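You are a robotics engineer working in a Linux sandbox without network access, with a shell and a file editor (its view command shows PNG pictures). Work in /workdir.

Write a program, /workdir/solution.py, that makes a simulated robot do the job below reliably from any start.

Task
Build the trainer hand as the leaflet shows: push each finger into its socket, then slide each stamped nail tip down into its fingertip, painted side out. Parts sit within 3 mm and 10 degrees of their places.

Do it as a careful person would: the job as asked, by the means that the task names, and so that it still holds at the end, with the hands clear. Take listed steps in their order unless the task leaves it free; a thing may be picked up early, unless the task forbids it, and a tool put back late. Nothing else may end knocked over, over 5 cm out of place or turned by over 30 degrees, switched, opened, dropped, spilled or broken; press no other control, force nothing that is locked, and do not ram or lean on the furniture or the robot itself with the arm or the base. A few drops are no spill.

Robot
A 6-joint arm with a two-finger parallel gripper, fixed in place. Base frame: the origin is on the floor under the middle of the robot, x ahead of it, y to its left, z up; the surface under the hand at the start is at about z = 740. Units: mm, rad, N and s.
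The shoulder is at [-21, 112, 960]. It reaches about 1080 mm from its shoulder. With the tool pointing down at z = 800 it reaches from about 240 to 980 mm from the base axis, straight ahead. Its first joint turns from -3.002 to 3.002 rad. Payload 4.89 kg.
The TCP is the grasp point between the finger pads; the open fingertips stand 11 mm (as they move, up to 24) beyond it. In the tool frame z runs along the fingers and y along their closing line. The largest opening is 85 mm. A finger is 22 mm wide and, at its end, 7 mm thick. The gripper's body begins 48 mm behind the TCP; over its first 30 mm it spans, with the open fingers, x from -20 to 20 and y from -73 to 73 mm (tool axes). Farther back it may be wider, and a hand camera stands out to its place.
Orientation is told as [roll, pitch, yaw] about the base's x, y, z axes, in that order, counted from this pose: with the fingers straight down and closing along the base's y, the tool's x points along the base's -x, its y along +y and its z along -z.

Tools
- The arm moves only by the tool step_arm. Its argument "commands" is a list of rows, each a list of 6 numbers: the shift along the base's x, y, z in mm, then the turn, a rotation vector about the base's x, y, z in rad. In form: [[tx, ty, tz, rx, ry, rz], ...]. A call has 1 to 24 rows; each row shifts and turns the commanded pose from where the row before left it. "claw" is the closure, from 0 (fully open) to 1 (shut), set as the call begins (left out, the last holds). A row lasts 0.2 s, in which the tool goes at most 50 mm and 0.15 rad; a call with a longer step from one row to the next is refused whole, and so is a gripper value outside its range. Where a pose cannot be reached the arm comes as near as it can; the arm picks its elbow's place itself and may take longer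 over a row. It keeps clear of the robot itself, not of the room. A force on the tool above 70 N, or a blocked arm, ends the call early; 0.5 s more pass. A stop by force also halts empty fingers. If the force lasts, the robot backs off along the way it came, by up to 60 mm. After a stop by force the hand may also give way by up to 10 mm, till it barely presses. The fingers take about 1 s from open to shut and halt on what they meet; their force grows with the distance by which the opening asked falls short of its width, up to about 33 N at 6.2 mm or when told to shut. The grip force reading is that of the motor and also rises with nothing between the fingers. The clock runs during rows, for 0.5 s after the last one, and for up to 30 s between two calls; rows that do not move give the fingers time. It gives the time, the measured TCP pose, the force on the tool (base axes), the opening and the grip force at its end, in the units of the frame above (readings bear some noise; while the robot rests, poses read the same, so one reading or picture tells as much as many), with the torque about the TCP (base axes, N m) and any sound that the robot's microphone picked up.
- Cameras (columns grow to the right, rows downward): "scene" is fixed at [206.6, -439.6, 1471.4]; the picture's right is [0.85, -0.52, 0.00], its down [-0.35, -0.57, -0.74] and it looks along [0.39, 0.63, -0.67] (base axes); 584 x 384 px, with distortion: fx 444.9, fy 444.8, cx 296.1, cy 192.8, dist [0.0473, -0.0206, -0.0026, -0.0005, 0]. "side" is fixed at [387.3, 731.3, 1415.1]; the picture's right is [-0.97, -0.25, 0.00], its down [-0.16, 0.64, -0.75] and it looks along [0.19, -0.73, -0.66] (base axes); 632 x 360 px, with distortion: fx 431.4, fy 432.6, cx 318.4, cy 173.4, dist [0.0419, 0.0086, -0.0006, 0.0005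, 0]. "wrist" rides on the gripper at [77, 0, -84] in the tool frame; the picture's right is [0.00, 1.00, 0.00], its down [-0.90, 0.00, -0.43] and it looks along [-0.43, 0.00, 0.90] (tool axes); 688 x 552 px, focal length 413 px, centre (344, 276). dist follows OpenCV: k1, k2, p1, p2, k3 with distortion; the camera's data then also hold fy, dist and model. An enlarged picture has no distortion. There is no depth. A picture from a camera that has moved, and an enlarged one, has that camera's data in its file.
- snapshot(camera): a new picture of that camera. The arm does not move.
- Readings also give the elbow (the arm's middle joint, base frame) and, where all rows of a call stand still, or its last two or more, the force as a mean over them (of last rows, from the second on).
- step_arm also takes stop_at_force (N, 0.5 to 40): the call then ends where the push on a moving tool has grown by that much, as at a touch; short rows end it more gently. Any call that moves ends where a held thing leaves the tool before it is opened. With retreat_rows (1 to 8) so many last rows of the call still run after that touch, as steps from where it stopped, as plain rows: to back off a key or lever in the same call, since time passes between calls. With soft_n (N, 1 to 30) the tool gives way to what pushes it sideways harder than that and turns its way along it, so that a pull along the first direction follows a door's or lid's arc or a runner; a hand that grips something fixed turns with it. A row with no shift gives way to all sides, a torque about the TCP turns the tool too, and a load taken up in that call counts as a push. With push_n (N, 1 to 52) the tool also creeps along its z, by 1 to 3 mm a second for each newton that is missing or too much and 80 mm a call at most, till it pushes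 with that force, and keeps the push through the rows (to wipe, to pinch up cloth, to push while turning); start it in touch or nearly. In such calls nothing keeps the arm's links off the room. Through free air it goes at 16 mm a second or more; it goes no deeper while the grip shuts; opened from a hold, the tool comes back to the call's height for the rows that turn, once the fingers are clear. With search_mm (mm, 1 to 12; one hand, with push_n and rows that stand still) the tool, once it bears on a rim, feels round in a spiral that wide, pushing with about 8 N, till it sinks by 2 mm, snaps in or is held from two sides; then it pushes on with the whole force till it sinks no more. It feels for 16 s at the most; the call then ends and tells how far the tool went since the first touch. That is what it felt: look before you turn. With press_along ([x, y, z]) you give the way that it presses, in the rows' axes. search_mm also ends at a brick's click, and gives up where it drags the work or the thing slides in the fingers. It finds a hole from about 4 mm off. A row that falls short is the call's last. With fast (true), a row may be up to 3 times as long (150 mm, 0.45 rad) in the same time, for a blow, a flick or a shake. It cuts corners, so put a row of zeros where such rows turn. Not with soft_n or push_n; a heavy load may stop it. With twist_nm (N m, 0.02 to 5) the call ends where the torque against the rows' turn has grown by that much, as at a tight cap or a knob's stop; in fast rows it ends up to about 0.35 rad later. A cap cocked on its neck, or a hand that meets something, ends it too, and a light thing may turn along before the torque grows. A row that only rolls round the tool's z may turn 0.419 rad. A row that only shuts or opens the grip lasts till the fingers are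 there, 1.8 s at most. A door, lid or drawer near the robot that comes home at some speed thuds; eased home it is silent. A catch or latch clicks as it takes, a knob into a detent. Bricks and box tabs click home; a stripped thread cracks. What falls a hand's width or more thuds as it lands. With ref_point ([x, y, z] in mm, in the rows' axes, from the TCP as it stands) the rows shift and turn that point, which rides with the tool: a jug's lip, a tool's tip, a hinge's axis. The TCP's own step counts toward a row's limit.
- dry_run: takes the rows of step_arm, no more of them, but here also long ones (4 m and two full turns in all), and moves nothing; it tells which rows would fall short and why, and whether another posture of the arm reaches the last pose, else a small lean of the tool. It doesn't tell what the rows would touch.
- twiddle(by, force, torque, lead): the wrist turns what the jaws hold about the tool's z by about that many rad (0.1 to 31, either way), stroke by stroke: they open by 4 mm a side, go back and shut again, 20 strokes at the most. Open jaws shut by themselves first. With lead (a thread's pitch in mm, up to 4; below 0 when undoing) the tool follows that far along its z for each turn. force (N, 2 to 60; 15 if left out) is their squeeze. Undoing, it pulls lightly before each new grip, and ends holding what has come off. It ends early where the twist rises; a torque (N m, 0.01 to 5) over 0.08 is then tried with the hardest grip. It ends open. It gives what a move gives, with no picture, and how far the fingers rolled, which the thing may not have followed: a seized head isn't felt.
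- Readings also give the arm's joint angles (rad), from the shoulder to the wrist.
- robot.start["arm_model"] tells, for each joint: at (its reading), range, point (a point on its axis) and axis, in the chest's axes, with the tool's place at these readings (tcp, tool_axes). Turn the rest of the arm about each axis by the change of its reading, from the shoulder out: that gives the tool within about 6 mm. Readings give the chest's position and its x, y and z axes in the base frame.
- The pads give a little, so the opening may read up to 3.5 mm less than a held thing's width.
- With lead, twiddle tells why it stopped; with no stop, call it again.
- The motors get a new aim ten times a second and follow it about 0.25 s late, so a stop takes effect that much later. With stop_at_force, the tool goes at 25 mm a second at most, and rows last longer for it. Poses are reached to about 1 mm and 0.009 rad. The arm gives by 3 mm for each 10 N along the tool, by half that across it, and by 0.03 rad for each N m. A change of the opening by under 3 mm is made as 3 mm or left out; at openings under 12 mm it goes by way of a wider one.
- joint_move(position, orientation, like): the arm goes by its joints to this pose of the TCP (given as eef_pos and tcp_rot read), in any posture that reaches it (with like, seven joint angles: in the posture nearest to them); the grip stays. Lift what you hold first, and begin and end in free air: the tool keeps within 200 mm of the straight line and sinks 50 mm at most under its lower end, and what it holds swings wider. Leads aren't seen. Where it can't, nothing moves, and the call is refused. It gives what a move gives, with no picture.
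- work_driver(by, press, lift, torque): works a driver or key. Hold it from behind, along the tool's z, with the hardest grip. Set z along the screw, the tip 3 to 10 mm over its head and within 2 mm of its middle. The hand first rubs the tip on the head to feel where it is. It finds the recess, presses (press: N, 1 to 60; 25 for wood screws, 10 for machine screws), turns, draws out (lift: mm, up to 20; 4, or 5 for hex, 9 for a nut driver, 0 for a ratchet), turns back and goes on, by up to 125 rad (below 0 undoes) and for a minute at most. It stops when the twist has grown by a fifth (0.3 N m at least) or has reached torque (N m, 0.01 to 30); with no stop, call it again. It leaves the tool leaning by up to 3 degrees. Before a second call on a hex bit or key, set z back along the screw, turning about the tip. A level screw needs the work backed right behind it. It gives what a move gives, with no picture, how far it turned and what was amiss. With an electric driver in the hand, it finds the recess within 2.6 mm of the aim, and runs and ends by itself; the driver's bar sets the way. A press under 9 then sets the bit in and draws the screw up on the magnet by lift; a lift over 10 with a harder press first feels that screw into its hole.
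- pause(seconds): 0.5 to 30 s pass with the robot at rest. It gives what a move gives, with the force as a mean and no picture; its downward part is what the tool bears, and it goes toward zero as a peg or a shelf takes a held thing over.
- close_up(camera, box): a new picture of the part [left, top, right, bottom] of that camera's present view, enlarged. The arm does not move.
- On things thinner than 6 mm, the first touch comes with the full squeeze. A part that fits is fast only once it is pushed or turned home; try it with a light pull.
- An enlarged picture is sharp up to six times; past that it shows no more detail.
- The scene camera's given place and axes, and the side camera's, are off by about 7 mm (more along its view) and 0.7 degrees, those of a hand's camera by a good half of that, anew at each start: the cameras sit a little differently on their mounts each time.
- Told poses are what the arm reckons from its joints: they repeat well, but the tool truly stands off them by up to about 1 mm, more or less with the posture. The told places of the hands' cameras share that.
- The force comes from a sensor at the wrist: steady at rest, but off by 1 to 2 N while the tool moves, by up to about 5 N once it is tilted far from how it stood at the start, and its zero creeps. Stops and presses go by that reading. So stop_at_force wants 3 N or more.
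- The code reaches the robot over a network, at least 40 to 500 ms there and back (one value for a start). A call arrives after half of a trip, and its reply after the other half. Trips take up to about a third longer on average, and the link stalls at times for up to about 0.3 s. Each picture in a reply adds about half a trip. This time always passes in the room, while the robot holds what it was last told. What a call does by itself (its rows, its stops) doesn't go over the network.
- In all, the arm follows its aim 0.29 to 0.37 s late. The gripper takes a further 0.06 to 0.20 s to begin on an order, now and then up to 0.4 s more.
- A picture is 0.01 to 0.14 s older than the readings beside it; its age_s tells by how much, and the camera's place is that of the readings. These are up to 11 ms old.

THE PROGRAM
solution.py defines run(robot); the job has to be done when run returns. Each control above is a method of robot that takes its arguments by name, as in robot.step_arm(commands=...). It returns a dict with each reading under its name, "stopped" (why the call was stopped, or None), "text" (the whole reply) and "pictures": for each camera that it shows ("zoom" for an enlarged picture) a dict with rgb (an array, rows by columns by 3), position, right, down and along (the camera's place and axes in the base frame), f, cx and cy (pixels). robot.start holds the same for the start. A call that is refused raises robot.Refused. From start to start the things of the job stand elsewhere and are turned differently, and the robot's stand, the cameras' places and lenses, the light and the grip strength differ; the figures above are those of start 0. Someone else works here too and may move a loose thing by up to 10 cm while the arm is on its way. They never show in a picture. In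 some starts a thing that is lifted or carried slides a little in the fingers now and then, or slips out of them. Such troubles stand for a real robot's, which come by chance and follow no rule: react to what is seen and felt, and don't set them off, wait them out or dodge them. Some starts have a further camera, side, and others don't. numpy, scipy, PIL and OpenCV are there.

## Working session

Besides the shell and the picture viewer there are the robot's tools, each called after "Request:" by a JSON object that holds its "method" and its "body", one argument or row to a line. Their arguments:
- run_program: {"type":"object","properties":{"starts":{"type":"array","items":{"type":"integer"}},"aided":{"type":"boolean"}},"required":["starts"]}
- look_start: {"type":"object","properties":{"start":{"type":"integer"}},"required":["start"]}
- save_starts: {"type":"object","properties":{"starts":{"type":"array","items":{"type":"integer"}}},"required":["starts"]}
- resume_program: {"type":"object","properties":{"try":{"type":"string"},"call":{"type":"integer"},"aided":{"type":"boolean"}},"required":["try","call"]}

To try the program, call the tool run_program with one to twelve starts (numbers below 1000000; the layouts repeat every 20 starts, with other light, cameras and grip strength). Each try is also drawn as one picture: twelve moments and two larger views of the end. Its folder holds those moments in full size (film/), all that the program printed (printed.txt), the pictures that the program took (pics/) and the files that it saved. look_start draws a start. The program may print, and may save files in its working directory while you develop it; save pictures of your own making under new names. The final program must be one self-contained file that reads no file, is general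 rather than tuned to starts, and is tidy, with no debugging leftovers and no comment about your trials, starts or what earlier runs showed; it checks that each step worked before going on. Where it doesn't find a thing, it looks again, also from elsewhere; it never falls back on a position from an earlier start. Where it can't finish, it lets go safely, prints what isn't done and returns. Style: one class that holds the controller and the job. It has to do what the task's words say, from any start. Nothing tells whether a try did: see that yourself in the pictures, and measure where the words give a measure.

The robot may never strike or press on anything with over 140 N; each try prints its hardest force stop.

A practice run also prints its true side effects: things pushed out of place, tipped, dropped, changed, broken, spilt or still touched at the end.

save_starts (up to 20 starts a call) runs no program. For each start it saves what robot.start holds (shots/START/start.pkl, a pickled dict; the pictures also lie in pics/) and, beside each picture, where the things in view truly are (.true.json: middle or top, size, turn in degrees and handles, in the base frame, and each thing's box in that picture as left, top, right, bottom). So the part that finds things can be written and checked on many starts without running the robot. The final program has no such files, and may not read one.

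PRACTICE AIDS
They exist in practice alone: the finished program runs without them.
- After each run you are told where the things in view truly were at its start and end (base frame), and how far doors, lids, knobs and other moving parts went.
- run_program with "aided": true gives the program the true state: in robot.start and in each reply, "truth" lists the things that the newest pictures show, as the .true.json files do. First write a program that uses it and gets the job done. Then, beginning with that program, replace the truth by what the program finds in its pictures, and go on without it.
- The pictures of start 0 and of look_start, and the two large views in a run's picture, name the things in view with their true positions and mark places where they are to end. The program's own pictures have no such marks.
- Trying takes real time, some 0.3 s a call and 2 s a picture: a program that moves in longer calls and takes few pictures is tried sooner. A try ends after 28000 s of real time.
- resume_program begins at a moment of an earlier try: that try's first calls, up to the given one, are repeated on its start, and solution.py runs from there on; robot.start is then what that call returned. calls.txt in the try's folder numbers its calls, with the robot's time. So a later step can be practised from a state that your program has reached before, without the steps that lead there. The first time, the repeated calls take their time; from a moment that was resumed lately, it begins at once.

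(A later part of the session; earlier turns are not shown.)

```bash
cd /workdir; cat src/a_geo.py
```

```text
"""Builds the trainer hand: five fingers into the palm, then five nail tips into the fingers.

Things are located by fitting the edges of simple models to the wrist camera's pictures. The same
models keep the gripper clear of its surroundings. Poses are 4 x 4 matrices, lengths are in mm.
"""
from collections import Counter
from functools import lru_cache
from itertools import product
from types import SimpleNamespace as Record

import cv2
import numpy as np
from numpy.linalg import inv, norm
from scipy.spatial import ConvexHull
from scipy.spatial.transform import Rotation


# ---------------------------------------------------------------- poses

def pose(rotation=np.eye(3), place=(0, 0, 0)):
    matrix = np.eye(4)
    matrix[:3, :3], matrix[:3, 3] = rotation, place
    return matrix


def shift(x=0, y=0, z=0):
    return pose(place=(x, y, z))


def turn(axes, *degrees):
    return pose(Rotation.from_euler(axes, np.squeeze(degrees), degrees=True).as_matrix())


def twist(six):
    """A shift (mm) and a rotation vector (rad) as a pose."""
    return pose(cv2.Rodrigues(np.array(six[3:], float))[0], six[:3])


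def untwist(matrix):
    return np.r_[matrix[:3, 3], Rotation.from_matrix(matrix[:3, :3]).as_rotvec()]


def apply(matrix, points):
    return np.asarray(points, float) @ matrix[:3, :3].T + matrix[:3, 3]


def heading(vector):
    return np.degrees(np.arctan2(vector[1], vector[0]))


def wrap(degrees):
    return (degrees + 180) % 360 - 180


# ---------------------------------------------------------------- models

# What marks an edge: the change of (L, a, b) towards its inside, and the worth of any other change.
ANY, DARK, SKIN, BLUE = (0, 0, 0, .7), (-1, 0, 0, .1), (0, 2.5, 0, .5), (0, 0, -1, .2)
UP = (0, 0, 1)


def solid(points, cue=None):
    """A convex body. With a cue, its outline is looked for in pictures."""
    points = np.asarray(points, float)
    hull = ConvexHull(points)
    ends = points[hull.simplices[:, [0, 1, 1, 2, 2, 0]].reshape(-1, 2)]
    dots = (ends[:, :1] + np.linspace(0, 1, 25)[:, None] * (ends[:, 1:] - ends[:, :1])).reshape(-1, 3)
    dots = dots[np.unique(np.round(dots / 2.5), axis=0, return_index=True)[1]]
    centre = (points.min(0) + points.max(0)) / 2
    return Record(corners=points[hull.vertices], planes=np.unique(hull.equations.round(4), axis=0),
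                  dots=np.vstack([dots, points]), centre=centre,
                  radius=norm(points - centre, axis=1).max(), cue=cue)


def box(xs, ys, zs, cue=None):
    return solid([(x, y, z) for x in xs for y in ys for z in zs], cue)


def level(outline, z, x=0, y=0):
    return np.c_[np.asarray(outline, float) + (x, y), np.full(len(outline), z)]


def oval(half_x, half_y, power=3, count=24):
    angles = np.arange(count) * 2 * np.pi / count
    unit = np.c_[np.cos(angles), np.sin(angles)]
    return np.sign(unit) * np.abs(unit) ** (2 / power) * (half_x, half_y)


def rounded(half_x, half_y, radius):
    """A rectangle with round corners, anticlockwise."""
    return np.array([((half_x - radius) * sx + radius * np.cos(a), (half_y - radius) * sy + radius * np.sin(a))
                     for k, (sx, sy) in enumerate([(1, 1), (-1, 1), (-1, -1), (1, -1)])
                     for a in np.linspace(k, k + 1, 5 if radius else 1) * np.pi / 2])


def block(half_x, half_y, radius, foot, height, cue):
    """An upright block with round corners and a slightly bevelled top."""
    x, y, z = foot
    return solid(np.vstack([level(rounded(half_x - inset, half_y - inset, radius), z + rise, x, y)
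                            for rise, inset in [(0, 0), (height - .8, 0), (height, .8)]]), cue)


def polygon(radius, sides):
    angles = (np.arange(sides) + .5) * 2 * np.pi / sides
    return radius / np.cos(np.pi / sides) * np.c_[np.cos(angles), np.sin(angles)]


def keyed(radius, flat):
    """The D section of pegs and sockets, flat towards +x."""
    ring = polygon(radius, 12)[1:-1]
    ring[0] += (ring[1] - ring[0]) * (flat - ring[0, 0]) / (ring[1, 0] - ring[0, 0])
    ring[-1] = ring[0] * (1, -1)
    return ring


def creases(points, facing=UP, cue=ANY, closed=True, sunk=False):
    """Edges through the points, seen from the side they face, with their inside on the left.

    Sunk edges lie at the foot of a bevel, and so face their inside as well.
    """
    starts = np.asarray(points, float)
    starts, ends = (starts, np.roll(starts, -1, 0)) if closed else (starts[:-1], starts[1:])
    facings = np.tile(facing, (len(starts), 1))
    if sunk:
        facings = .7 * (facings + np.cross(facing, ends - starts) / norm(ends - starts, axis=1)[:, None])
    return list(np.c_[starts, ends, facings, np.tile(cue, (len(starts), 1))])


def model(solids, lines=(), **facts):
    return Record(solids=solids, lines=np.reshape(lines, (-1, 13)), **facts)


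PEG, NAIL_LENGTH, NAIL_THICKNESS, SLOT_DEPTH, SLOT_WALL = 16, 34, 3.1, 15, -3.3


def finger_model(name, length, half_x, half_y):
    """The origin is the foot of the peg, z runs to the tip, and the slot opens towards -x."""
    top, wall, bulk = PEG + length, SLOT_WALL, half_x - 8.5
    rings = [(PEG, .7, .7, .7), (PEG + .8, 0, 0, 0)] + [
        (top - depth, back * (1 + .2 * bulk), front * (1 + .6 * bulk), side) for depth, back, front, side in
        [(8, 0, 0, 0), (5, .65, .35, .05), (3.5, 1.3, .5, .25), (2, 2.5, .75, .5), (1, 3.65, 1.05, .7),
         (0, 6.7, 1.65, 1.2)]]
    body = [level(oval(half_x - (back + front) / 2, .985 * half_y - side), z, x=(front - back) / 2)
            for z, back, front, side in rings]
    peg = [level(keyed(4.5, 2.6), 0), level(keyed(5.5, 3.5), 1.2), level(keyed(5.5, 3.5), PEG)]
    mouth = [(wall - 2.8, -4.65), (wall - 1.8, -6.85), (wall, -6.85), (wall, 6.85), (wall - 1.8, 6.85),
             (wall - 2.8, 4.65)]
    bevel = [(wall - 2, -7.45), (wall + .6, -7.45), (wall + .6, 7.45), (wall - 2, 7.45)]
    window = [(.8, 4.65, 1.5), (.3, 4.65, 12), (.1, 3.4, 14.5), (0, 1.5, 15.5)]
    window = [(x - half_x, side * y, top - depth)
              for side in (-1, 1) for x, y, depth in window[::-side]]
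    lines = (creases(level(mouth, top - .6), cue=DARK, closed=False, sunk=True) + creases(level(bevel, top), closed=False)
             + creases(window[::-1], facing=(-1, 0, 0), cue=DARK, closed=False))
    return model([solid(np.vstack(body), SKIN), solid(np.vstack(peg), ANY)], lines, name=name, nail=False,
                 top=top, waist=(top + PEG) / 2, half=(half_x, half_y), depth=PEG, held_length=25)


def nail_model(name):
    """The origin is the middle of the foot, z runs to the free edge, and the paint faces -x."""
    rings = [(0, 4.2, 2), (1.5, 5.5, 2.6), (4.5, 6.5, 3.1), (21, 6.5, 3.1), (30, 5.5, 3), (33, 4.7, 2.6),
             (NAIL_LENGTH, 3.9, 2.1)]
    points = [(NAIL_THICKNESS / 2 - rise * crown, across * half, z) for z, half, crown in rings
              for across, rise in [(-1, 0), (-1, .42), (-.5, .83), (0, 1), (.5, .83), (1, .42), (1, 0)]]
    return model([solid(points, ANY)], name=name, nail=True, top=NAIL_LENGTH, waist=NAIL_LENGTH / 2,
                 half=(NAIL_THICKNESS / 2, 6.5), depth=SLOT_DEPTH, held_length=15)


LONG = finger_model('long finger', 84, 8.5, 10)
MEDIUM = finger_model('medium finger', 70, 8.5, 10)
LITTLE = finger_model('little finger', 56, 8, 9.5)
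THUMB = finger_model('thumb', 46, 10, 11.5)
FINGERS = [LONG, MEDIUM, LITTLE, THUMB]
NAILS = [nail_model(f'{paint} nail tip') for paint in ('blue swirl', 'white snowflake', 'teal penguin')]
SWIRL, SNOWFLAKE, PENGUIN = NAILS

# The leaflet, in the order of its steps: place, finger, nail tip, and the socket's mouth on the palm.
LEAFLET = [('index', MEDIUM, SWIRL, (0, 38.34, 100)), ('thumb', THUMB, PENGUIN, (0, 68.9, 66)),
           ('middle', LONG, SWIRL, (0, 12.78, 100)), ('ring', MEDIUM, SNOWFLAKE, (0, -12.78, 100)),
           ('little', LITTLE, SWIRL, (0, -38.34, 100))]
KINDS, SOCKETS = ({row[0]: row[column] for row in LEAFLET} for column in (1, 3))
JOB = [(row[0], row[column]) for column in (1, 2) for row in LEAFLET]


BASE_HALF, BASE_RADIUS = (50, 75), 18


def palm_model():
    """The origin lies under the middle of the four finger sockets; the thumb is towards +y."""
    body = [level(oval(x, y, 3.5), z) for x, y, z in [(16, 27, 12), (16, 46, 62), (15.5, 51.5, 85), (13, 50.5, 100)]]
    ball = [level(oval(10, 10, 2), 28, y=28), level(oval(13, 13, 2), 54, y=67), level(oval(12, 12.5, 2), 66, y=68.9)]
    lines = []
    for *_, (x, y, z) in LEAFLET:
        lines += creases(level(keyed(7.28, 5.27), z, x, y)) + creases(level(keyed(5.72, 3.7), z - 1.45, x, y), cue=DARK, sunk=True)
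    return model([block(*BASE_HALF, BASE_RADIUS, (0, 5, 0), 12, DARK), solid(np.vstack(body)), solid(np.vstack(ball))], lines)


BOARD_HALF, BOARD_THICKNESS = (80, 310), 8
HOLES = [(-20, y, 16) for y in (116, 158, 200, 242, 284)]
SLOTS = [(-21.8, y, 11) for y in (-111, -153, -195, -237, -279)]


def board_model():
    """The origin is the middle of the plate's top; the finger rack is towards +y."""
    solids = [block(*BOARD_HALF, 8, (0, 0, -BOARD_THICKNESS), BOARD_THICKNESS, BLUE),
              block(17, 102.5, 0, (-20, 200, 0), 16, ANY), block(13, 102, 0, (-20, -195, 0), 11, ANY)]
    lines = []
    for x, y, z in HOLES:
        lines += creases(level(polygon(6, 8), z - 1, x, y), cue=DARK, sunk=True)
    for x, y, z in SLOTS:
        lines += creases(level(rounded(3, 7.9, 0), z, x, y), cue=DARK)
    return model(solids, lines)


PALM, BOARD = palm_model(), board_model()

HOME = pose(np.diag([-1., 1, -1]))                       # the tool pointing down
MOUNT = shift(76.9, 0, -84.6) @ turn('ZX', 90, -25.5)    # the wrist camera on the tool, as drawn


def fingertip(opening):
    """How far the pads' ends stand beyond the TCP."""
    return np.sqrt(63 ** 2 - (opening / 2 - 5.7) ** 2) - 39.6


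def jaw_model():
    """One jaw. The origin is the middle of the pad's end on its gripping face, y points outwards."""
    face = [(-11, -37.5), (11, -37.5)] + [(x, z - 11) for x, z in rounded(11, 11, 3)[:10]]
    pad = solid([(x, y, z) for x, z in face for y in (0, 6.5)], ANY)
    lines = [line for side in (-1, 1) for line in
             creases([(11 * side, 1.55, -3), (11 * side, 1.55, -37.5), (11 * side, 6.5, -37.5)], (side, 0, 0), closed=False)]
    return model([pad, box((-7, 7), (6.5, 12.5), (-39, -6.5)), box((-13.5, 13.5), (1, 31), (-55, -39))], lines)


JAW = jaw_model()
LINKS = model([box((-19.5, 19.5), (-42, 42), (-100, -49)), box((-54, -31), (-20, 20), (-120, -82)),
               solid(np.vstack([level(polygon(38, 12), z) for z in (-190, -100)])),
               solid(np.vstack([level(polygon(55, 12), z) for z in (-300, -190)]))])
CAMERA = model([box((62, 97), (-14, 14), (-115, -82))])
WRIST, UPPER_ARM, FOREARM, ARM_OFFSET = 242, 425, 392, 134
WRIST_LINK, CROSS_LINK, FOREARM_LINK = (model([solid(np.vstack([level(polygon(56, 12), z) for z in ends]))])
                                        for ends in [(-100, 60), (-190, 60), (-45, 250)])


def jaw_poses(opening):
    return [turn('z', side) @ shift(0, opening / 2 + .1, fingertip(opening)) for side in (0, 180)]


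@lru_cache
def gripper(opening):
    """The gripper as (model, pose in the tool frame) pairs, without the camera."""
    def bar(half_x, ends):
        return solid([(x, y + dy, z + dz) for x in (-half_x, half_x) for y, z in ends for dy, dz in polygon(6, 8)])

    half, tip = opening / 2, fingertip(opening)
    bars = model([bar(13.5, [(half + 24.5, tip - 50), (55 + .1 * opening, -63 - .3 * opening)]),
                  bar(19.5, [(half + 7.5, tip - 44.5), (13.2, -77.5)])])
    return ([(JAW, jaw) for jaw in jaw_poses(opening)]
            + [(bars, np.eye(4)), (bars, turn('z', 180)), (LINKS, np.eye(4))])


def pointing(direction, place):
    """A pose at this place whose z runs in this direction."""
    slope = np.degrees(np.arctan2(norm(direction[:2]), direction[2]))
    return shift(*place) @ turn('ZY', heading(direction), slope)


def arm(tool, shoulder):
    """The wrist's links and the forearm, as (model, pose) pairs, when the tool is at this pose."""
    wrist = apply(tool, (0, 0, -WRIST)) - shoulder
    plane = turn('z', heading(wrist) - np.degrees(np.arcsin(min(1, ARM_OFFSET / norm(wrist[:2])))))
    left = plane[:3, 1]
    forward = np.cross(tool[:3, 2], left)
    joint = wrist - 100 * forward / norm(forward)
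    out, _, up = apply(inv(plane), joint)
    span = np.hypot(out, up)
    slope = np.arctan2(up, out) - np.arccos(np.clip((FOREARM ** 2 + span ** 2 - UPPER_ARM ** 2) / (2 * FOREARM * span), -1, 1))
    return [(WRIST_LINK, pointing(forward, shoulder + wrist)), (CROSS_LINK, pointing(left, shoulder + joint)),
            (FOREARM_LINK, pointing(apply(plane, (-np.cos(slope), 0, -np.sin(slope))), shoulder + joint - ARM_OFFSET * left))]


def carried(matrix, things):
    return [(shape, matrix @ place) for shape, place in things]


def standing_out(things, height):
    """The things, less those of their solids that do not reach above this height."""
    return [(model([body for body in shape.solids if apply(place, body.corners)[:, 2].max() > height]), place)
            for shape, place in things]


def clearance(movers, things, enough=25):
    """The least gap between two lists of (model, pose) pairs, up to `enough`."""
    def reach_in(a, b, b_from_a):
        return (apply(b_from_a, a.dots) @ b.planes[:, :3].T + b.planes[:, 3]).max(1).min()

    least = enough
    for shape, place in movers:
        for other, other_place in things:
            relative = inv(other_place) @ place
            for a in shape.solids:
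                centre = apply(relative, a.centre)
                for b in other.solids:
                    if (b.planes[:, :3] @ centre + b.planes[:, 3]).max() - a.radius < least:
                        least = min(least, reach_in(a, b, relative), reach_in(b, a, inv(relative)))
    return least


# ---------------------------------------------------------------- pictures

def project(view, points):
    """Pixels of points given in the camera's frame."""
    return points[..., :2] / np.maximum(points[..., 2:], 1) * view.focal + view.centre


def on_plane(view, pixels, height):
    """Where the rays through these pixels meet a level plane."""
    pixels = np.reshape(pixels, (-1, 2))
    rays = np.c_[(pixels - view.centre) / view.focal, np.ones(len(pixels))] @ view.pose[:3, :3].T
    eye = view.pose[:3, 3]
    return eye + rays * (height - eye[2]) / np.minimum(rays[:, 2:], -.05)


def covered(view, things, grow=0):
    """The mask of the pixels that these things take up."""
    mask = np.zeros(view.lab.shape[:2], np.uint8)
    for shape, place in carried(inv(view.pose), things):
        for body in shape.solids:
            points = apply(place, body.corners)
            points = points[points[:, 2] > 20]
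            if len(points) > 2:
                hull = cv2.convexHull(project(view, points).round().astype(np.int32))
                cv2.fillConvexPoly(mask, hull, 1)
                cv2.polylines(mask, [hull], True, 1, 1 + int(min(200, 2 * grow * view.focal / points[:, 2].mean())))
    return mask > 0


def hidden(points, body, place, grow):
    """Which points (camera frame) lie behind the body, when that is grown by so much."""
    centre, ranges = apply(place, body.centre), norm(points, axis=1)
    near = norm(np.cross(points, centre), axis=1) < (body.radius + grow) * ranges
    result = np.zeros(len(points), bool)
    if near.any():
        normals = body.planes[:, :3] @ place[:3, :3].T
        slope = points[near] @ normals.T
        crossing = (normals @ place[:3, 3] - body.planes[:, 3] + grow) / np.where(slope == 0, 1e-9, slope)
        enter, leave = np.where(slope < 0, crossing, 0).max(1), np.where(slope >= 0, crossing, 2).min(1)
        result[near] = enter < np.minimum(leave, 1 - 2.5 / ranges[near])
    return result


def edge_points(view, shape, place, blockers):
    """Points on the model's visible edges (model frame), their inward normals in the picture, their
    cues, and how many pixels apart they are."""
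    eye = inv(place)[:3, 3]
    sight = eye - shape.lines[:, :3]
    lines = [shape.lines[(sight * shape.lines[:, 6:9]).sum(1) > .3 * norm(sight, axis=1)]]
    for body in shape.solids:
        corners = apply(place, body.corners)
        if body.cue and corners[:, 2].min() > 20:
            rim = cv2.convexHull(project(view, corners).astype(np.float32), clockwise=True, returnPoints=False)
            lines.append(np.array(creases(body.corners[rim[:, 0]], cue=body.cue)))
    lines = np.vstack(lines)
    span = project(view, apply(place, lines[:, 3:6])) - project(view, apply(place, lines[:, :3]))
    lengths = norm(span, axis=1) + 1e-9
    ends = np.cumsum(np.minimum(lengths, 6000))
    steps = np.arange(1, ends.max(initial=0), 3)
    line = np.searchsorted(ends, steps)
    share = (ends[line] - steps) / np.diff(ends, prepend=0)[line]
    points = lines[line, 3:6] + share[:, None] * (lines[line, :3] - lines[line, 3:6])
    seen = apply(place, points)
    pixels = project(view, seen)
    keep = ((pixels > 3) & (pixels < np.array(view.lab.shape[1::-1]) - 4)).all(1) & (seen[:, 2] > 20)
    every = 1 + keep.sum() // 400
    keep &= np.arange(len(keep)) % every == 0
    for (other, other_place), grow in [((shape, place), -.2)] + [(thing, .6) for thing in blockers]:
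        for body in other.solids:
            keep[keep] = ~hidden(seen[keep], body, other_place, grow)
    normals = span[line][:, ::-1] * (1, -1) / lengths[line, None]
    return points[keep], normals[keep], lines[line[keep], 9:], 3 * every


STEPS = np.arange(-16, 17)


def edge_evidence(view, pixels, normals, cues, stride):
    """Across each edge point, at STEPS times the stride: how clear an edge there is, and just where."""
    across = STEPS * stride[:, None]
    gap = np.maximum(1.2, .75 * stride)[:, None]
    change = 0
    for sign in (-1, 1):
        for aside in (-1.5, 0, 1.5):
            at = pixels[:, None] + (across + sign * gap)[..., None] * normals[:, None]
            at = (at + aside * normals[:, None, ::-1] * (1, -1)).astype(np.float32)
            change = change + sign / 3 * cv2.remap(view.lab, at, None, cv2.INTER_LINEAR, None, cv2.BORDER_REPLICATE)
    strength = np.maximum((change * cues[:, None, :3]).sum(2), cues[:, 3:] * norm(change, axis=2))
    before, after = np.roll(strength, 1, 1), np.roll(strength, -1, 1)
    peak = (strength >= before) & (strength > after) & (abs(STEPS) < STEPS[-1])
    fine = np.where(peak, .5 * (before - after) / np.minimum(before - 2 * strength + after, -1e-6), 0)
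    strength = np.maximum(strength - view.grain, 0)
    return peak * strength / (strength + 3), across + fine * stride[:, None]


def vote(evidence, slopes):
    """The parameters that bring most edge points onto evidence, by a random search from several seeds."""
    table = cv2.GaussianBlur(evidence, (9, 1), 1.6, borderType=cv2.BORDER_CONSTANT)
    table[:, [0, -1]] = 0
    random, rows, count = np.random.default_rng(0), np.arange(len(slopes)), slopes.shape[1]

    def worth(tries):
        cells = np.clip(tries @ slopes.T + STEPS[-1] + .5, 0, len(STEPS) - 1).astype(int)
        return table[rows, cells].mean(-1) * (1 - .01 * (tries ** 2).mean(-1))

    tries = random.normal(size=(1000, count)) * np.linspace(0, 2, 1000)[:, None] ** .5
    seeds = tries[np.argsort(-worth(tries))[:12]]
    for scatter in (1, .6, .3, .15):
        tries = seeds[:, None] + random.normal(size=(12, 40, count)) * np.linspace(0, scatter, 40)[:, None]
        seeds = tries[np.arange(12), worth(tries).argmax(1)]
    return seeds[worth(seeds).argmax()]


def fit_edges(items, placing, spread, reaches):
    """Fits parameters, a priori zero give or take `spread`, to the edges in pictures.

    items: (view, model, blockers in the camera's frame); placing(parameters) gives each model's pose in
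    its camera's frame. Edges are sought within each of `reaches` (mm) in turn, the first time by a vote.
    The result holds the parameters, how well the edges match (0 to 1), and their support: the length
    of those that were found less that of the others, which ranks rival models.
    """
    spread = np.asarray(spread, float)
    count = len(spread)
    state, match, support = np.zeros(count), 0, -np.inf
    for stage, reach in enumerate(reaches):
        places = placing(state * spread)
        nudged = [placing((state + .01 * unit) * spread) for unit in np.eye(count)]
        columns = []
        for k, (view, shape, blockers) in enumerate(items):
            points, normals, cues, spacing = edge_points(view, shape, places[k], blockers)
            if len(points):
                seen = apply(places[k], points)
                pixels, scale = project(view, seen), view.focal / seen[:, 2]
                slopes = [((project(view, apply(other[k], points)) - pixels) * normals).sum(1) / .01
                          for other in nudged]
                stride = np.maximum(reach * scale / STEPS[-1], .4)
                columns.append((np.transpose(slopes), scale, spacing / scale, stride,
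                                *edge_evidence(view, pixels, normals, cues, stride)))
        if not columns:
            return Record(values=state * spread, match=0, support=-np.inf)
        slopes, scale, length, stride, evidence, where = (np.concatenate(column) for column in zip(*columns))
        rows, step = np.arange(len(slopes)), np.zeros(count)
        if stage == 0:
            step = vote(evidence, slopes / stride[:, None])
        for narrow in (.26, .2, .2, .16, .14, .12):
            width = narrow * np.maximum(reach * scale, 5)
            pull = evidence * np.exp(-.5 * ((where - (slopes @ step)[:, None]) / width[:, None]) ** 2)
            best = pull.argmax(1)
            weights = .3 * (pull[rows, best] / width) ** 2
            step = np.linalg.solve(slopes.T @ (slopes * weights[:, None]) + np.eye(count),
                                   slopes.T @ (weights * where[rows, best]) - state)
        state = state + step
        miss = (where - (slopes @ step)[:, None]) / np.maximum(1.2, .3 * scale)[:, None]
        matches = (evidence * np.exp(-.5 * miss ** 2)).max(1)
        match, support = matches.sum() / max(len(matches), 25), (matches - .45) @ length
    return Record(values=state * spread, match=match, support=support)


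def fit_pose(views, shape, guess, spread, reaches, others=(), pivot=(0, 0, 0), riders=()):
    """Fits a model, with any that ride on it, near a guess. `spread` is in its frame, about the pivot."""
    spread = np.asarray(spread, float)
    free = spread > 0
    before, after = guess @ shift(*pivot), inv(shift(*pivot))
    group = [(shape, np.eye(4)), *riders]

    def placed(values):
        six = np.zeros(6)
        six[free] = values
        return before @ twist(six) @ after

    items, eyes, mounts = [], [], []
    for view, (k, (member, mount)) in product(views, enumerate(group)):
        eye = inv(view.pose)
        items.append((view, member, carried(eye, [*others, *view.hand, *carried(guess, group[:k] + group[k + 1:])])))
        eyes.append(eye)
        mounts.append(mount)
    eyes, mounts = np.array(eyes), np.array(mounts)
    result = fit_edges(items, lambda values: eyes @ placed(values) @ mounts, spread[free], reaches)
    result.shape, result.pose = shape, placed(result.values)
    return result


def best(fits):
    return max(fits, key=lambda fit: fit.support)


def make_view(picture, correction, opening, tint=(0, 0)):
    """A wrist picture in Lab colours, with the camera's true pose and the gripper's parts.

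    Its redness and yellowness count from `tint` and do not depend on how brightly a thing is lit.
    """
    axes = Rotation.from_matrix(np.c_[picture['right'], picture['down'], picture['along']])
    told = pose(axes.as_matrix(), picture['position'])
    lab = cv2.cvtColor(np.asarray(picture['rgb'], np.float32) / 255, cv2.COLOR_RGB2Lab)
    lab = cv2.GaussianBlur(lab, (0, 0), .8)
    tool = told @ inv(MOUNT)
    return Record(lab=lab, light=lab[..., 0], red=lab[..., 1] / (lab[..., 0] + 16) - tint[0],
                  yellow=lab[..., 2] / (lab[..., 0] + 16) - tint[1],
                  grain=np.median(norm(lab[:, 2:] - lab[:, :-2], axis=2)),
                  told=told, pose=told @ correction, tool=tool, opening=opening,
                  focal=picture['f'], centre=np.array([picture['cx'], picture['cy']]) - .5,
                  hand=carried(tool, gripper(round(opening))))


def blobs(mask, clean=3, most=8):
    """The pixels (column, row) of each patch in the mask, the largest first."""
    mask = cv2.morphologyEx(mask.astype(np.uint8), cv2.MORPH_OPEN, np.ones((clean, clean)))
    count, labels, stats, _ = cv2.connectedComponentsWithStats(mask)
    return [np.argwhere(labels == k)[:, ::-1] for k in 1 + np.argsort(-stats[1:, cv2.CC_STAT_AREA])[:most]]


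def rectangle(points):
    """The least rectangle round level points: its pose, with y along the longer side, and its two sides."""
    (x, y), sides, angle = cv2.minAreaRect(points[:, :2].astype(np.float32))
    angle += 90 * (sides[0] > sides[1])
    return shift(x, y, points[:, 2].mean()) @ turn('z', (angle + 90) % 180 - 90), min(sides), max(sides)


def base_along(outline):
    """The level pose of the palm's base whose rim takes in most of an outline, parts of it being hidden."""
    choices = []
    for yaw, *sides in product(range(0, 180, 3), (-1, 1), (-1, 1)):
        points = apply(turn('z', -yaw), outline)[:, :2]
        centre = (np.percentile(points * sides, 92, axis=0) - BASE_HALF) * sides
        beyond = abs(points - centre) - BASE_HALF + BASE_RADIUS
        off_rim = norm(np.maximum(beyond, 0), axis=1) - BASE_RADIUS
        choices.append((np.exp(-(off_rim / 3) ** 2).sum(), yaw, *centre))
    _, yaw, x, y = max(choices)
    return turn('z', yaw) @ shift(x, y)
```

```bash
cd /workdir; sed -n 1,480p src/b_job.py
```

```text
def skin(view):
    return (view.red > .07) & (view.yellow > -.15) & (view.light > 22)


def odd_colour(view, surfaces, unseen):
    """The pixels whose colour is unlike that of the surface there: one of these, topmost first, or the table."""
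    colour = np.clip(np.dstack([view.red, view.yellow, view.light / 500]) * 100 + 128, 0, 255).astype(np.uint8)
    size = min(201, int(36 * view.focal / (view.pose[2, 3] - surfaces[0][1][2, 3])) | 1)
    odd, rest = ~unseen & (view.light > 12), ~unseen
    for mask in [covered(view, [surface]) for surface in surfaces] + [rest]:
        own, rest = rest & mask, rest & ~mask
        if own.any():
            filled = np.where(own[..., None], colour, np.median(colour[own], axis=0).astype(np.uint8))
            change = colour - cv2.medianBlur(filled, size).astype(float)
            shaded = change[..., 2] < -1.5
            alike = np.where(shaded, norm(change[..., :2], axis=2) < 25, norm(change, axis=2) < 7)
            odd &= ~(alike & (cv2.dilate(own.astype(np.uint8), None, iterations=2) > 0))
    return odd


def skin_at(view, shape, place):
    """Whether skin shows where an upright finger at this pose would have it."""
    body = covered(view, [(model([box((-5, -4), (-5, 5), (shape.top - 35, shape.top - 18))]), place)])
    return body.any() and skin(view)[body].mean() > .7


def paint_at(view, place):
    """The nail tip whose paint shows where a tip at this pose would have it, or None."""
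    face = covered(view, [(model([box((-1.5, -1), (-3.5, 3.5), (26, 33))]), place)])
    face &= ~covered(view, view.hand, 1)
    if face.sum() < 12:
        return None
    red, yellow = np.median(view.red[face]), np.percentile(view.yellow[face], 70)
    if red > .2 and np.median(view.yellow[face]) < -.6:
        return SWIRL
    if red < -.17:
        return PENGUIN
    return SNOWFLAKE if -.36 < yellow < -.1 else None


def front_at(view, place):
    """The nail tip whose painted side shows at this pose, or None. The plain back may look white, too."""
    paint, face = paint_at(view, place), covered(view, [(model([box((-.1, .1), (-4, 4), (13, 30))]), place)])
    plain = not face.any() or np.ptp(np.percentile(view.yellow[face], (3, 97))) < .25
    return None if paint is SNOWFLAKE and plain else paint


GOOD = .42      # the least match of a model that is really there


def fit_in_hole(views, shape, seat, depth, others):
    """Fits a part that is home at this seat or stands proud of it. A nail tip may also be caught askew."""
    play = (.5, .8, 1.5, .03, .03, .05) if shape.nail else (.4, .6, 1, 0, 0, .03)
    found = best(fit_pose(views, shape, shift(z=depth * share) @ seat, play, (4, 1.5, .8), others)
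                 for share in (0, -.12, .3, .6))
    if not shape.nail or found.match > GOOD + .2:
        return found
    askew = [fit_pose(views, shape, seat @ shift(z=depth) @ turn('XY', *lean) @ shift(z=-3),
                      (1, 1.5, 2, .08, .08, .1), (5, 2, 1), others) for lean in product(range(-36, 37, 12), repeat=2)]
    return best([found] + [fit for fit in askew if fit.match > GOOD + .1 and front_at(views[0], fit.pose)])


# ---------------------------------------------------------------- the robot and its job

TABLE_HEIGHT = 740                      # roughly; the board's height is measured
FOCAL, PICTURE = 413, np.array([688, 552])
YAW_LIMIT, ARM_SKEW = 160, 12           # degrees; the wrist lies to the left of the arm's plane
OPENINGS, CLAWS = (0, 8.2, 17.2, 24.1, 38.3, 59.1, 77.2, 85.1), (1, .9, .8, .72, .55, .3, .1, 0)
REACH = 885                             # from the shoulder to the wrist
WORK_AREA = (340, 450)                  # how far from the board's middle parts are looked for
FENCE = model([box((410, 900), (-900, 900), (0, 900)), box((-900, 900), (-900, -580), (0, 900))])
PROUD = 2.8                             # how far a part may seem to stand above its seat
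GAP = 11                                # how much wider than a part the jaws open
REST, DOWN = [0] * 6, (0, 0, -1)
TRIES = 6


class HandBuilder:
    """Drives the arm and builds the hand. A step that fails raises RuntimeError and is tried anew."""

    def __init__(self, robot):
        self.robot = robot
        self.shoulder = np.add(robot.start['chest position'], robot.start['arm_model']['point'][0])
        self.correction = np.eye(4)     # the wrist camera's true pose in its told one
        self.calibrated = False
        self.bias, self.pictures = np.zeros(3), 0   # the camera's told place less the arm's reading
        self.tint = np.zeros(2)         # the table's redness and yellowness
        self.board = self.palm = None
        self.furniture = []             # (model, pose) of table and leaflet
        self.loose = []                 # parts that are yet to be fitted
        self.seated = {}                # (place, is a nail tip) -> (model, pose on the palm)
        self.held = None                # a part, with its pose in the tool frame as `grip`
        self.setbacks = Counter()       # by step
        self.note(robot.start)

    # ------------------------------------------------------------ moving

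    def note(self, reply):
        self.reply, self.opening = reply, reply['opening']
        self.tool = pose(Rotation.from_euler('xyz', reply['tcp_rot']).as_matrix(), reply['eef_pos'] + self.bias) @ HOME

    def step(self, rows, **options):
        """Runs rows of step_arm and tells why they were stopped, if so."""
        for first in range(0, len(rows), 24):
            self.note(self.robot.step_arm(commands=np.array(rows[first:first + 24], float).tolist(), **options))
            if self.reply['stopped']:
                break
        stopped, part = self.reply['stopped'], self.held
        if part and (self.opening < max(part.width / 2, part.width - 2.5) or 'left the tool' in str(stopped)):
            self.held = None
            raise RuntimeError(f'the {part.shape.name} slipped out of the jaws')
        return stopped

    @staticmethod
    def path(poses, stride=45, swing=8):
        """Poses at short steps through the given ones. The yaw never goes by way of 180 degrees."""
        result = [poses[0]]
        for ends in zip(poses, poses[1:]):
            start, end = (np.r_[p[:3, 3], Rotation.from_matrix((p @ HOME)[:3, :3]).as_euler('ZYX', degrees=True)]
                          for p in ends)
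            count = int(np.ceil(max(norm((end - start)[:3]) / stride, norm((end - start)[3:]) / swing)))
            result += [shift(*at[:3]) @ turn('ZYX', *at[3:]) @ HOME for at in np.linspace(start, end, count + 1)[1:]]
        return result

    def within_reach(self, tool):
        """The pose, drawn towards the robot as far as the arm's length asks."""
        wrist = apply(tool, (0, 0, -WRIST)) - self.shoulder
        share = np.sqrt(max(0, REACH ** 2 - wrist[2] ** 2)) / norm(wrist[:2])
        return shift(*wrist[:2] * min(0, share - 1)) @ tool

    def rows(self, targets, stride=45, swing=8):
        poses = [self.tool, *map(self.within_reach, self.path([self.tool, *targets], stride, swing)[1:])]
        return [np.r_[b[:3, 3] - a[:3, 3], untwist(b @ inv(a))[3:]] for a, b in zip(poses, poses[1:])]

    def move(self, *targets, opening=None):
        """Goes straight through the poses and comes to rest."""
        options = {} if opening is None else {'claw': float(np.interp(opening, OPENINGS, CLAWS))}
        stopped = self.step(self.rows(targets) + [REST] * 2, **options)
        miss = untwist(inv(targets[-1]) @ self.tool)
        if norm(miss[:3]) > 5 or norm(miss[3:]) > .05:
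            raise RuntimeError(f'the arm did not get there ({stopped})')

    def ease(self, target):
        """Goes slowly to the pose, and back again if it meets something."""
        start = self.tool
        if self.step(self.rows([target], 20) + [REST] * 2, stop_at_force=9):
            self.move(start)
            raise RuntimeError('something is in the way')

    def set_jaws(self, opening):
        self.step([REST], claw=float(np.interp(opening, OPENINGS, CLAWS)))
        self.step([REST])

    def feel(self, way, strides, force):
        """Advances along `way` by these steps until the force rises. Tells whether it did."""
        return bool(self.step([np.r_[np.multiply(way, stride), 0, 0, 0] for stride in strides], stop_at_force=force))

    def things(self, without=None):
        """All that is known to stand about, as (model, pose) pairs."""
        things = self.furniture + [(part.shape, part.pose) for part in self.loose if part is not without]
        if self.board is not None:
            things.append((BOARD, self.board))
        return things + self.hand()

    def hand(self):
        return [] if self.palm is None else [(PALM, self.palm), *carried(self.palm, self.seated.values())]

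    def load(self):
        return [(self.held.shape, self.held.grip)] if self.held else []

    def room(self, tool, opening, things, load=()):
        """The gap that the gripper would have at this pose. The arm has to keep 8 mm more."""
        fence = [] if self.board is None else [(FENCE, self.board)]
        return min(clearance(carried(tool, [*gripper(round(opening)), (CAMERA, np.eye(4)), *load]), things),
                   clearance(arm(tool, self.shoulder), things + fence, 33) - 8)

    def route(self, target, opening):
        """Up as far as needed, across, and down to the target."""
        things = self.things()
        for lift in range(0, 400, 15):
            height = max(self.tool[2, 3], target[2, 3]) + lift
            above = [shift(z=height - end[2, 3]) @ end for end in (self.tool, target)]
            across = [self.within_reach(at) for at in self.path(above, 30, 15)]
            if all(self.room(at, opening, things, self.load()) > 14 for at in across):
                return [*above, target]
        raise RuntimeError('there is no clear way')

    def travel(self, target, opening=None, gently=True):
        """Goes clear of everything to the target. The jaws take the new opening on the way."""
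        up, above, _ = self.route(target, max(self.opening, opening or 0))
        if opening is not None and opening > self.opening + 3 and self.room(self.tool, opening, self.things()) < 10:
            self.move(self.within_reach(up))
        if gently and above[2, 3] > target[2, 3] + 5:
            self.move(up, self.within_reach(above), opening=opening)
            self.ease(target)
        else:
            self.move(up, above, target, opening=opening)

    def reachable(self, *targets):
        if not all(np.allclose(self.within_reach(target), target) for target in targets):
            return False
        above = shift(z=max(0, targets[0][2, 3] + 150 - self.tool[2, 3])) @ self.tool
        rows = self.rows([above, shift(z=150) @ targets[0], *targets], 1000, 45)
        try:
            return 'row' not in str(self.robot.dry_run(commands=np.array(rows).tolist()).get('would fall short'))
        except self.robot.Refused:
            return False

    # ------------------------------------------------------------ seeing

    def picture(self, points=None, margin=0):
        """A wrist picture, enlarged about the points if there are any."""
        if points is None:
            picture = self.robot.snapshot(camera='wrist')['pictures']['wrist']
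        else:
            seen = apply(inv(self.tool @ MOUNT @ self.correction), np.reshape(points, (-1, 3)))
            pixels = seen[:, :2] / seen[:, 2:] * FOCAL + PICTURE / 2
            size = np.ptp(pixels, axis=0) + 2 * margin * FOCAL / seen[:, 2].min()
            half = PICTURE / 2 * np.clip((size / PICTURE).max(), 1 / 6, 1)
            middle = np.clip((pixels.min(0) + pixels.max(0)) / 2, half, PICTURE - half)
            picture = self.robot.close_up(camera='wrist', box=[*(middle - half).tolist(), *(middle + half).tolist()])
            picture = picture['pictures']['zoom']
        view = make_view(picture, self.correction, self.opening, self.tint)
        self.pictures += 1
        self.bias = self.bias + (view.tool[:3, 3] - self.tool[:3, 3]) / self.pictures
        self.tool = view.tool
        return view

    def look(self, target, back, up, half=None, yaw=0, aside=0):
        """Looks down at the target from so far back, up and to the left of it; from higher if that is safer."""
        things = self.things()
        for rise in range(0, 400, 25):
            eye = shift(*target) @ turn('z', yaw) @ shift(-back, aside, up + rise)
            tool = self.within_reach(eye @ HOME @ shift(*-MOUNT[:3, 3]))
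            if self.room(tool, 85, things, self.load()) > 18:
                break
        self.travel(tool, None if self.held else 85, gently=False)
        if half is None:
            return self.picture()
        return self.picture(apply(shift(*target) @ turn('z', yaw), [(0, -half, 0), (0, half, 0)]))

    def board_yaw(self):
        return heading(self.board[:, 0])

    def board_in(self, view, height):
        """The largest blue patch as a level pose, and whether that is the whole board."""
        clear = ~covered(view, view.hand, 6)
        patches = blobs(clear & (view.yellow < np.median(view.yellow[clear]) - .3) & (view.light > 25))
        if not patches or len(patches[0]) < 2000:
            return None, False
        pixels = np.vstack([patch for patch in patches if len(patch) > len(patches[0]) / 6])
        guess, width, length = rectangle(on_plane(view, pixels, height))
        if abs(length - 2 * BOARD_HALF[1]) > 90 or abs(width - 2 * BOARD_HALF[0]) > 40:
            return guess, False
        if not self.calibrated:
            height = view.pose[2, 3] - (view.pose[2, 3] - height) * 2 * BOARD_HALF[1] / length
            guess = rectangle(on_plane(view, pixels, height))[0]
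        found = fit_pose([view], BOARD, guess, (3, 3, 0 if self.calibrated else 4, 0, 0, .01), (12, 5, 3))
        return found.pose, found.match > GOOD

    def find_board(self):
        """Finds the blue board and returns a picture of all of it."""
        spots = [] if self.board is None else [self.board[:2, 3]]
        height = self.board[2, 3] if self.calibrated else TABLE_HEIGHT + BOARD_THICKNESS
        self.move(self.within_reach(shift(z=max(0, height + 380 - self.tool[2, 3])) @ self.tool))
        for spot in spots + [(620, 50), (620, 300), (620, -150), (800, 0), (450, 0)]:
            for _ in range(3):
                view = self.look((*spot, height), 100, 490)
                if not self.calibrated:
                    self.aim_by_pads(view)
                board, whole = self.board_in(view, height)
                if board is None:
                    break
                if whole and norm(board[:2, 3] - spot) < 40:
                    self.board = board
                    return view
                spot = board[:2, 3]
        raise RuntimeError('the board is not to be seen')

    def find_furniture(self, view):
        """Takes the table's tint, and finds the leaflet that leans behind the board."""
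        table = self.board @ shift(z=-BOARD_THICKNESS)
        strip = covered(view, [(model([box((-160, -95), (-300, 300), (-1, 0))]), table)])
        tint = np.array([np.median(view.red[strip]), np.median(view.yellow[strip])])
        self.tint, view.red, view.yellow = self.tint + tint, view.red - tint[0], view.yellow - tint[1]
        self.furniture = [(model([box((-900, 900), (-1200, 1200), (-60, 0))]), table)]
        behind = covered(view, [(model([box((92, 290), (-450, 450), (-1, 0))]), table)]) & ~covered(view, view.hand, 3)
        patches = [patch for patch in blobs(behind & (view.yellow < -.1), 5) if len(patch) > 450]
        if patches:
            foot = on_plane(view, cv2.convexHull(np.vstack(patches).astype(np.int32)), table[2, 3])
            up = table[:3, :3] @ (135, 0, 265)
            self.furniture.append((model([solid(np.vstack([foot, foot + up, foot + up * (2, 2, 0)]))]), np.eye(4)))

    def find_palm(self, view):
        """Finds the palm by its black base, in a picture from high above."""
        height = self.board[2, 3]
        clear = ~covered(view, view.hand + self.furniture[1:], 5)
        dark = clear & (view.light < .5 * np.median(view.light)) & (abs(view.red) < .12) & (view.yellow > -.5)
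        for patch in blobs(dark)[:3]:
            mask = np.zeros(dark.shape, np.uint8)
            mask[patch[:, 1], patch[:, 0]] = 1
            outline = on_plane(view, np.argwhere(mask > cv2.erode(mask, None))[:, ::-1], height + 12)
            base = shift(z=height) @ base_along(outline)
            guesses = [base @ turn('z', yaw) @ shift(y=-5) for yaw in (0, 180)]
            if self.seated:
                guesses = [max(guesses, key=lambda guess: guess[:, 0] @ self.palm[:, 0])]
            found = best(fit_pose([view], PALM, guess, (4, 4, 0 if self.calibrated else 2, 0, 0, .04), (12, 5, 2.5),
                                  riders=self.seated.values()) for guess in guesses)
            if found.match > GOOD - .1:
                self.palm = found.pose
                return
        raise RuntimeError('the palm is not to be seen')

    def aim_by_pads(self, view):
        """Finds roughly how the camera sits on its mount, from where the pads show."""
        def fit(offset):
            guess = inv(MOUNT) @ shift(z=offset) @ MOUNT
            found = fit_edges([(view, JAW, [])] * 2,
                              lambda values: [inv(MOUNT @ guess @ twist(values)) @ jaw for jaw in jaw_poses(view.opening)],
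                              [3.5] * 3 + [.005] * 3, (11, 4, 1.5, .8))
            found.pose = guess @ twist(found.values)
            return found

        self.correction = best(fit(offset) for offset in range(-15, 16, 3)).pose
        view.pose = view.told @ self.correction

    def aim_camera(self, pad_views, palm_views):
        """Finds just how the camera sits on its mount, from the pads and from the palm seen from several sides."""
        jaws = [(view, jaw) for view in pad_views for jaw in jaw_poses(view.opening)]
        items = [(view, JAW, []) for view, _ in jaws] + [(view, PALM, carried(inv(view.pose), view.hand))
                                                         for view in palm_views]

        def palm(values):
            return self.palm @ twist([*values[6:9], 0, 0, values[9]])

        def placing(values):
            correction = self.correction @ twist(values[:6])
            return ([inv(MOUNT @ correction) @ jaw for _, jaw in jaws]
                    + [inv(view.told @ correction) @ palm(values) for view in palm_views])

        for reaches in [(6, 3, 1.5), (2, 1, .5, .5)]:
            found = fit_edges(items, placing, [1] * 3 + [.005] * 3 + [1, 1, 1, .01], reaches)
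            self.palm, self.correction = palm(found.values), self.correction @ twist(found.values[:6])
        for view in [*pad_views, *palm_views]:
            view.pose = view.told @ self.correction
        if found.match < GOOD + .15:
            raise RuntimeError('the wrist camera cannot be calibrated')

    def look_at_hand(self):
        return self.look(apply(self.palm, (0, 12, 115)), 130, 250, 105, heading(self.palm[:, 0]))

    def calibrate(self, overview):
        """Looks at the palm from three sides, to calibrate the camera and to measure the board's height."""
        top, yaw = apply(self.palm, (0, 10, 60)), self.board_yaw()
        views = [self.look(top, 45, 240, 105, yaw + side) for side in (-90, 90)] + [self.look_at_hand()]
        self.palm = fit_pose(views, PALM, self.palm, (3, 3, 3, 0, 0, .02), (12, 5, 3)).pose
        self.set_jaws(20)
        pads = self.picture(apply(self.tool, list(product((-11, 11), (-17, 17), (-14, 23)))), 3)
        self.aim_camera([overview, pads], views)
        self.board = fit_pose([overview, *views], BOARD, self.board, (2, 2, 2, 0, 0, .004), (8, 3, 1), self.hand()).pose
        self.calibrated = True
        return views[-1]

    def measure_palm(self):
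        view = self.look_at_hand()
        found = fit_pose([view], PALM, self.palm, (2, 2, .3, 0, 0, .02), (8, 3, 1.5, .8),
                         carried(view.tool, self.load()), riders=self.seated.values())
        if found.match < GOOD:
            raise RuntimeError('the palm does not look as it should')
        self.palm = found.pose
        return view

    def outer_side(self, place):
        """The sense in which to turn the tool so that its camera is on the side away from the taller fingers."""
        return -1 if apply(inv(self.palm), place[:3, 3])[1] > 25 else 1

    def part_in_hole(self, view, shape, seat, depth, others):
        """Fits a part in its hole. A nail tip that does not seem to be home is looked at from the side as well."""
        found = fit_in_hole([view], shape, seat, depth, others)
        if shape.nail and found.match > GOOD and found.pose[2, 3] > seat[2, 3] + PROUD:
            side = self.look(apply(seat, (0, 0, depth + 10)), 130, 190, 35, self.board_yaw() + 60 * self.outer_side(seat))
            found = fit_in_hole([view, side], shape, seat, depth, others)
        return found

    def check_hand(self, view):
        """Notes which parts sit in their places. One that stands proud counts as loose."""
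        for place, shape in JOB:
            known = self.seated.pop((place, shape.nail), None)
            if shape.nail and (place, False) not in self.seated:
                continue
            seat = self.palm @ known[1] if known else self.seat_of(place, shape)
            found = self.part_in_hole(view, shape, seat, shape.depth, self.hand() + carried(view.tool, self.load()))
            shows = paint_at(view, found.pose) is shape if shape.nail else skin_at(view, shape, found.pose)
            if shows and found.match > GOOD:
                if found.pose[2, 3] < self.seat_of(place, shape)[2, 3] + PROUD:
                    self.seated[place, shape.nail] = shape, inv(self.palm) @ seat
                else:
                    self.loose.append(Record(shape=shape, pose=found.pose, upright=True))

    def missing(self, kinds):
        """Those of these kinds of which a part is neither fitted nor found."""
        found = [part.shape for part in self.loose] + [shape for shape, _ in (*self.seated.values(), *self.load())]
        return [kind for kind in kinds if sum(shape is kind for shape in found) < sum(shape is kind for _, shape in JOB)]

    def standing_finger(self, views, hole, shapes):
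        """The finger that stands in this hole of the rack, with its pose, or None."""
        foot, others = self.board @ shift(*hole[:2]), self.things()
        if not skin_at(views[0], THUMB, foot):
            return None

        def fit(shape, yaw):
            return fit_pose(views, shape, foot @ turn('z', yaw), (.8, .8, .8, 0, 0, .17), (3, 1.2), others)

        shape = best(fit(shape, yaw) for shape in shapes for yaw in (-30, 30, 90, 180)).shape
        found = best(fit(shape, yaw) for yaw in range(0, 360, 24))
        found = fit_pose(views, shape, found.pose, (.5, .5, .5, 0, 0, .08), (1.5, .8), others)
        return Record(shape=shape, pose=found.pose, upright=True) if found.match > GOOD else None

    def survey_fingers(self):
        middle, yaw = apply(self.board, (-20, 200, 55)), self.board_yaw()
        views = [self.look(middle, 150, 250, 125, yaw), self.look(middle, 30, 260, 125, yaw)]
        for hole in HOLES:
            part = self.missing(FINGERS) and self.standing_finger(views, hole, self.missing(FINGERS))
            if part:
                self.loose.append(part)

    def look_at_nails(self):
        return self.look(apply(self.board, (-22, -195, 20)), 190, 210, 110, self.board_yaw())

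    def standing_nail(self, view, slot, likely):
        """The nail tip that stands in this slot of the rack, or None. One that shows its back is the likely one."""
        seat = self.board @ shift(*slot[:2])
        found = self.part_in_hole(view, SWIRL, seat, slot[2], self.things())
        paint, rise = front_at(view, found.pose), found.pose[2, 3] - seat[2, 3]
        if found.match < (GOOD - .15 if paint else GOOD + .05) or not (paint or likely):
            return None
        place = found.pose if rise > PROUD else seat
        return Record(shape=paint or likely, pose=place @ turn('z', 0 if paint else 180), upright=True)

    def survey_nails(self):
        view = self.look_at_nails()
        parts = [self.standing_nail(view, slot, None) for slot in SLOTS]
        self.loose += filter(None, parts)
        for slot in [slot for slot, part in zip(SLOTS, parts) if not part]:
            self.loose += filter(None, [self.standing_nail(view, slot, kind) for kind in self.missing(NAILS)[:1]])

    def surfaces(self):
        """What a part may lie on besides the table, topmost first: the palm's base, the racks and the board."""
        return [(model(PALM.solids[:1]), self.palm)] + [(model([body]), self.board) for body in BOARD.solids[::-1]]

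    def support_under(self, point):
        """The height of the level surface at this spot."""
        for shape, place in self.surfaces():
            top = shape.solids[0].corners[:, 2].max()
            if (shape.solids[0].planes @ (*apply(inv(place), point)[:2], top - 1, 1)).max() < 0:
                return place[2, 3] + top
        return self.board[2, 3] - BOARD_THICKNESS

    def floors_about(self, point, radius):
        return {self.support_under(point + (x, y, 0)) for x, y in polygon(radius, 8)}

    def stray_patches(self, view, nail, others):
        """The level poses of the patches that may be a lying nail tip, or finger, the likeliest first."""
        unseen = covered(view, standing_out(others, self.board[2, 3] + 20) + view.hand, 2)
        mask = odd_colour(view, self.surfaces(), unseen) if nail else skin(view) & ~unseen
        least, usual, most = ((6, 16), (13, 34), (26, 48)) if nail else ((9, 15), (21, 55), (45, 115))
        patches = [rectangle(on_plane(view, pixels, self.board[2, 3] + (0 if nail else 8))) for pixels in blobs(mask, 5, 30)]
        patches.sort(key=lambda patch: norm(np.log(np.add(patch[1:], 1) / usual)))
        return [place for place, *sides in patches
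                if np.less(least, sides).all() and np.less(sides, most).all()
                and (abs((inv(self.board) @ place)[:2, 3]) < WORK_AREA).all()]

    def lying_part(self, near, shapes, others):
        """Looks closely at a part of one of these shapes that lies near a point. Returns it, or None."""
        nail, yaw = shapes[0].nail, self.board_yaw()
        behind = apply(inv(self.board), near)[0] > 0
        views = [self.look(near, -10 if behind else 25, 230, 60 if nail else 85, yaw)]
        patches = [patch for patch in self.stray_patches(views[0], nail, others) if norm(patch[:3, 3] - near) < 45]
```

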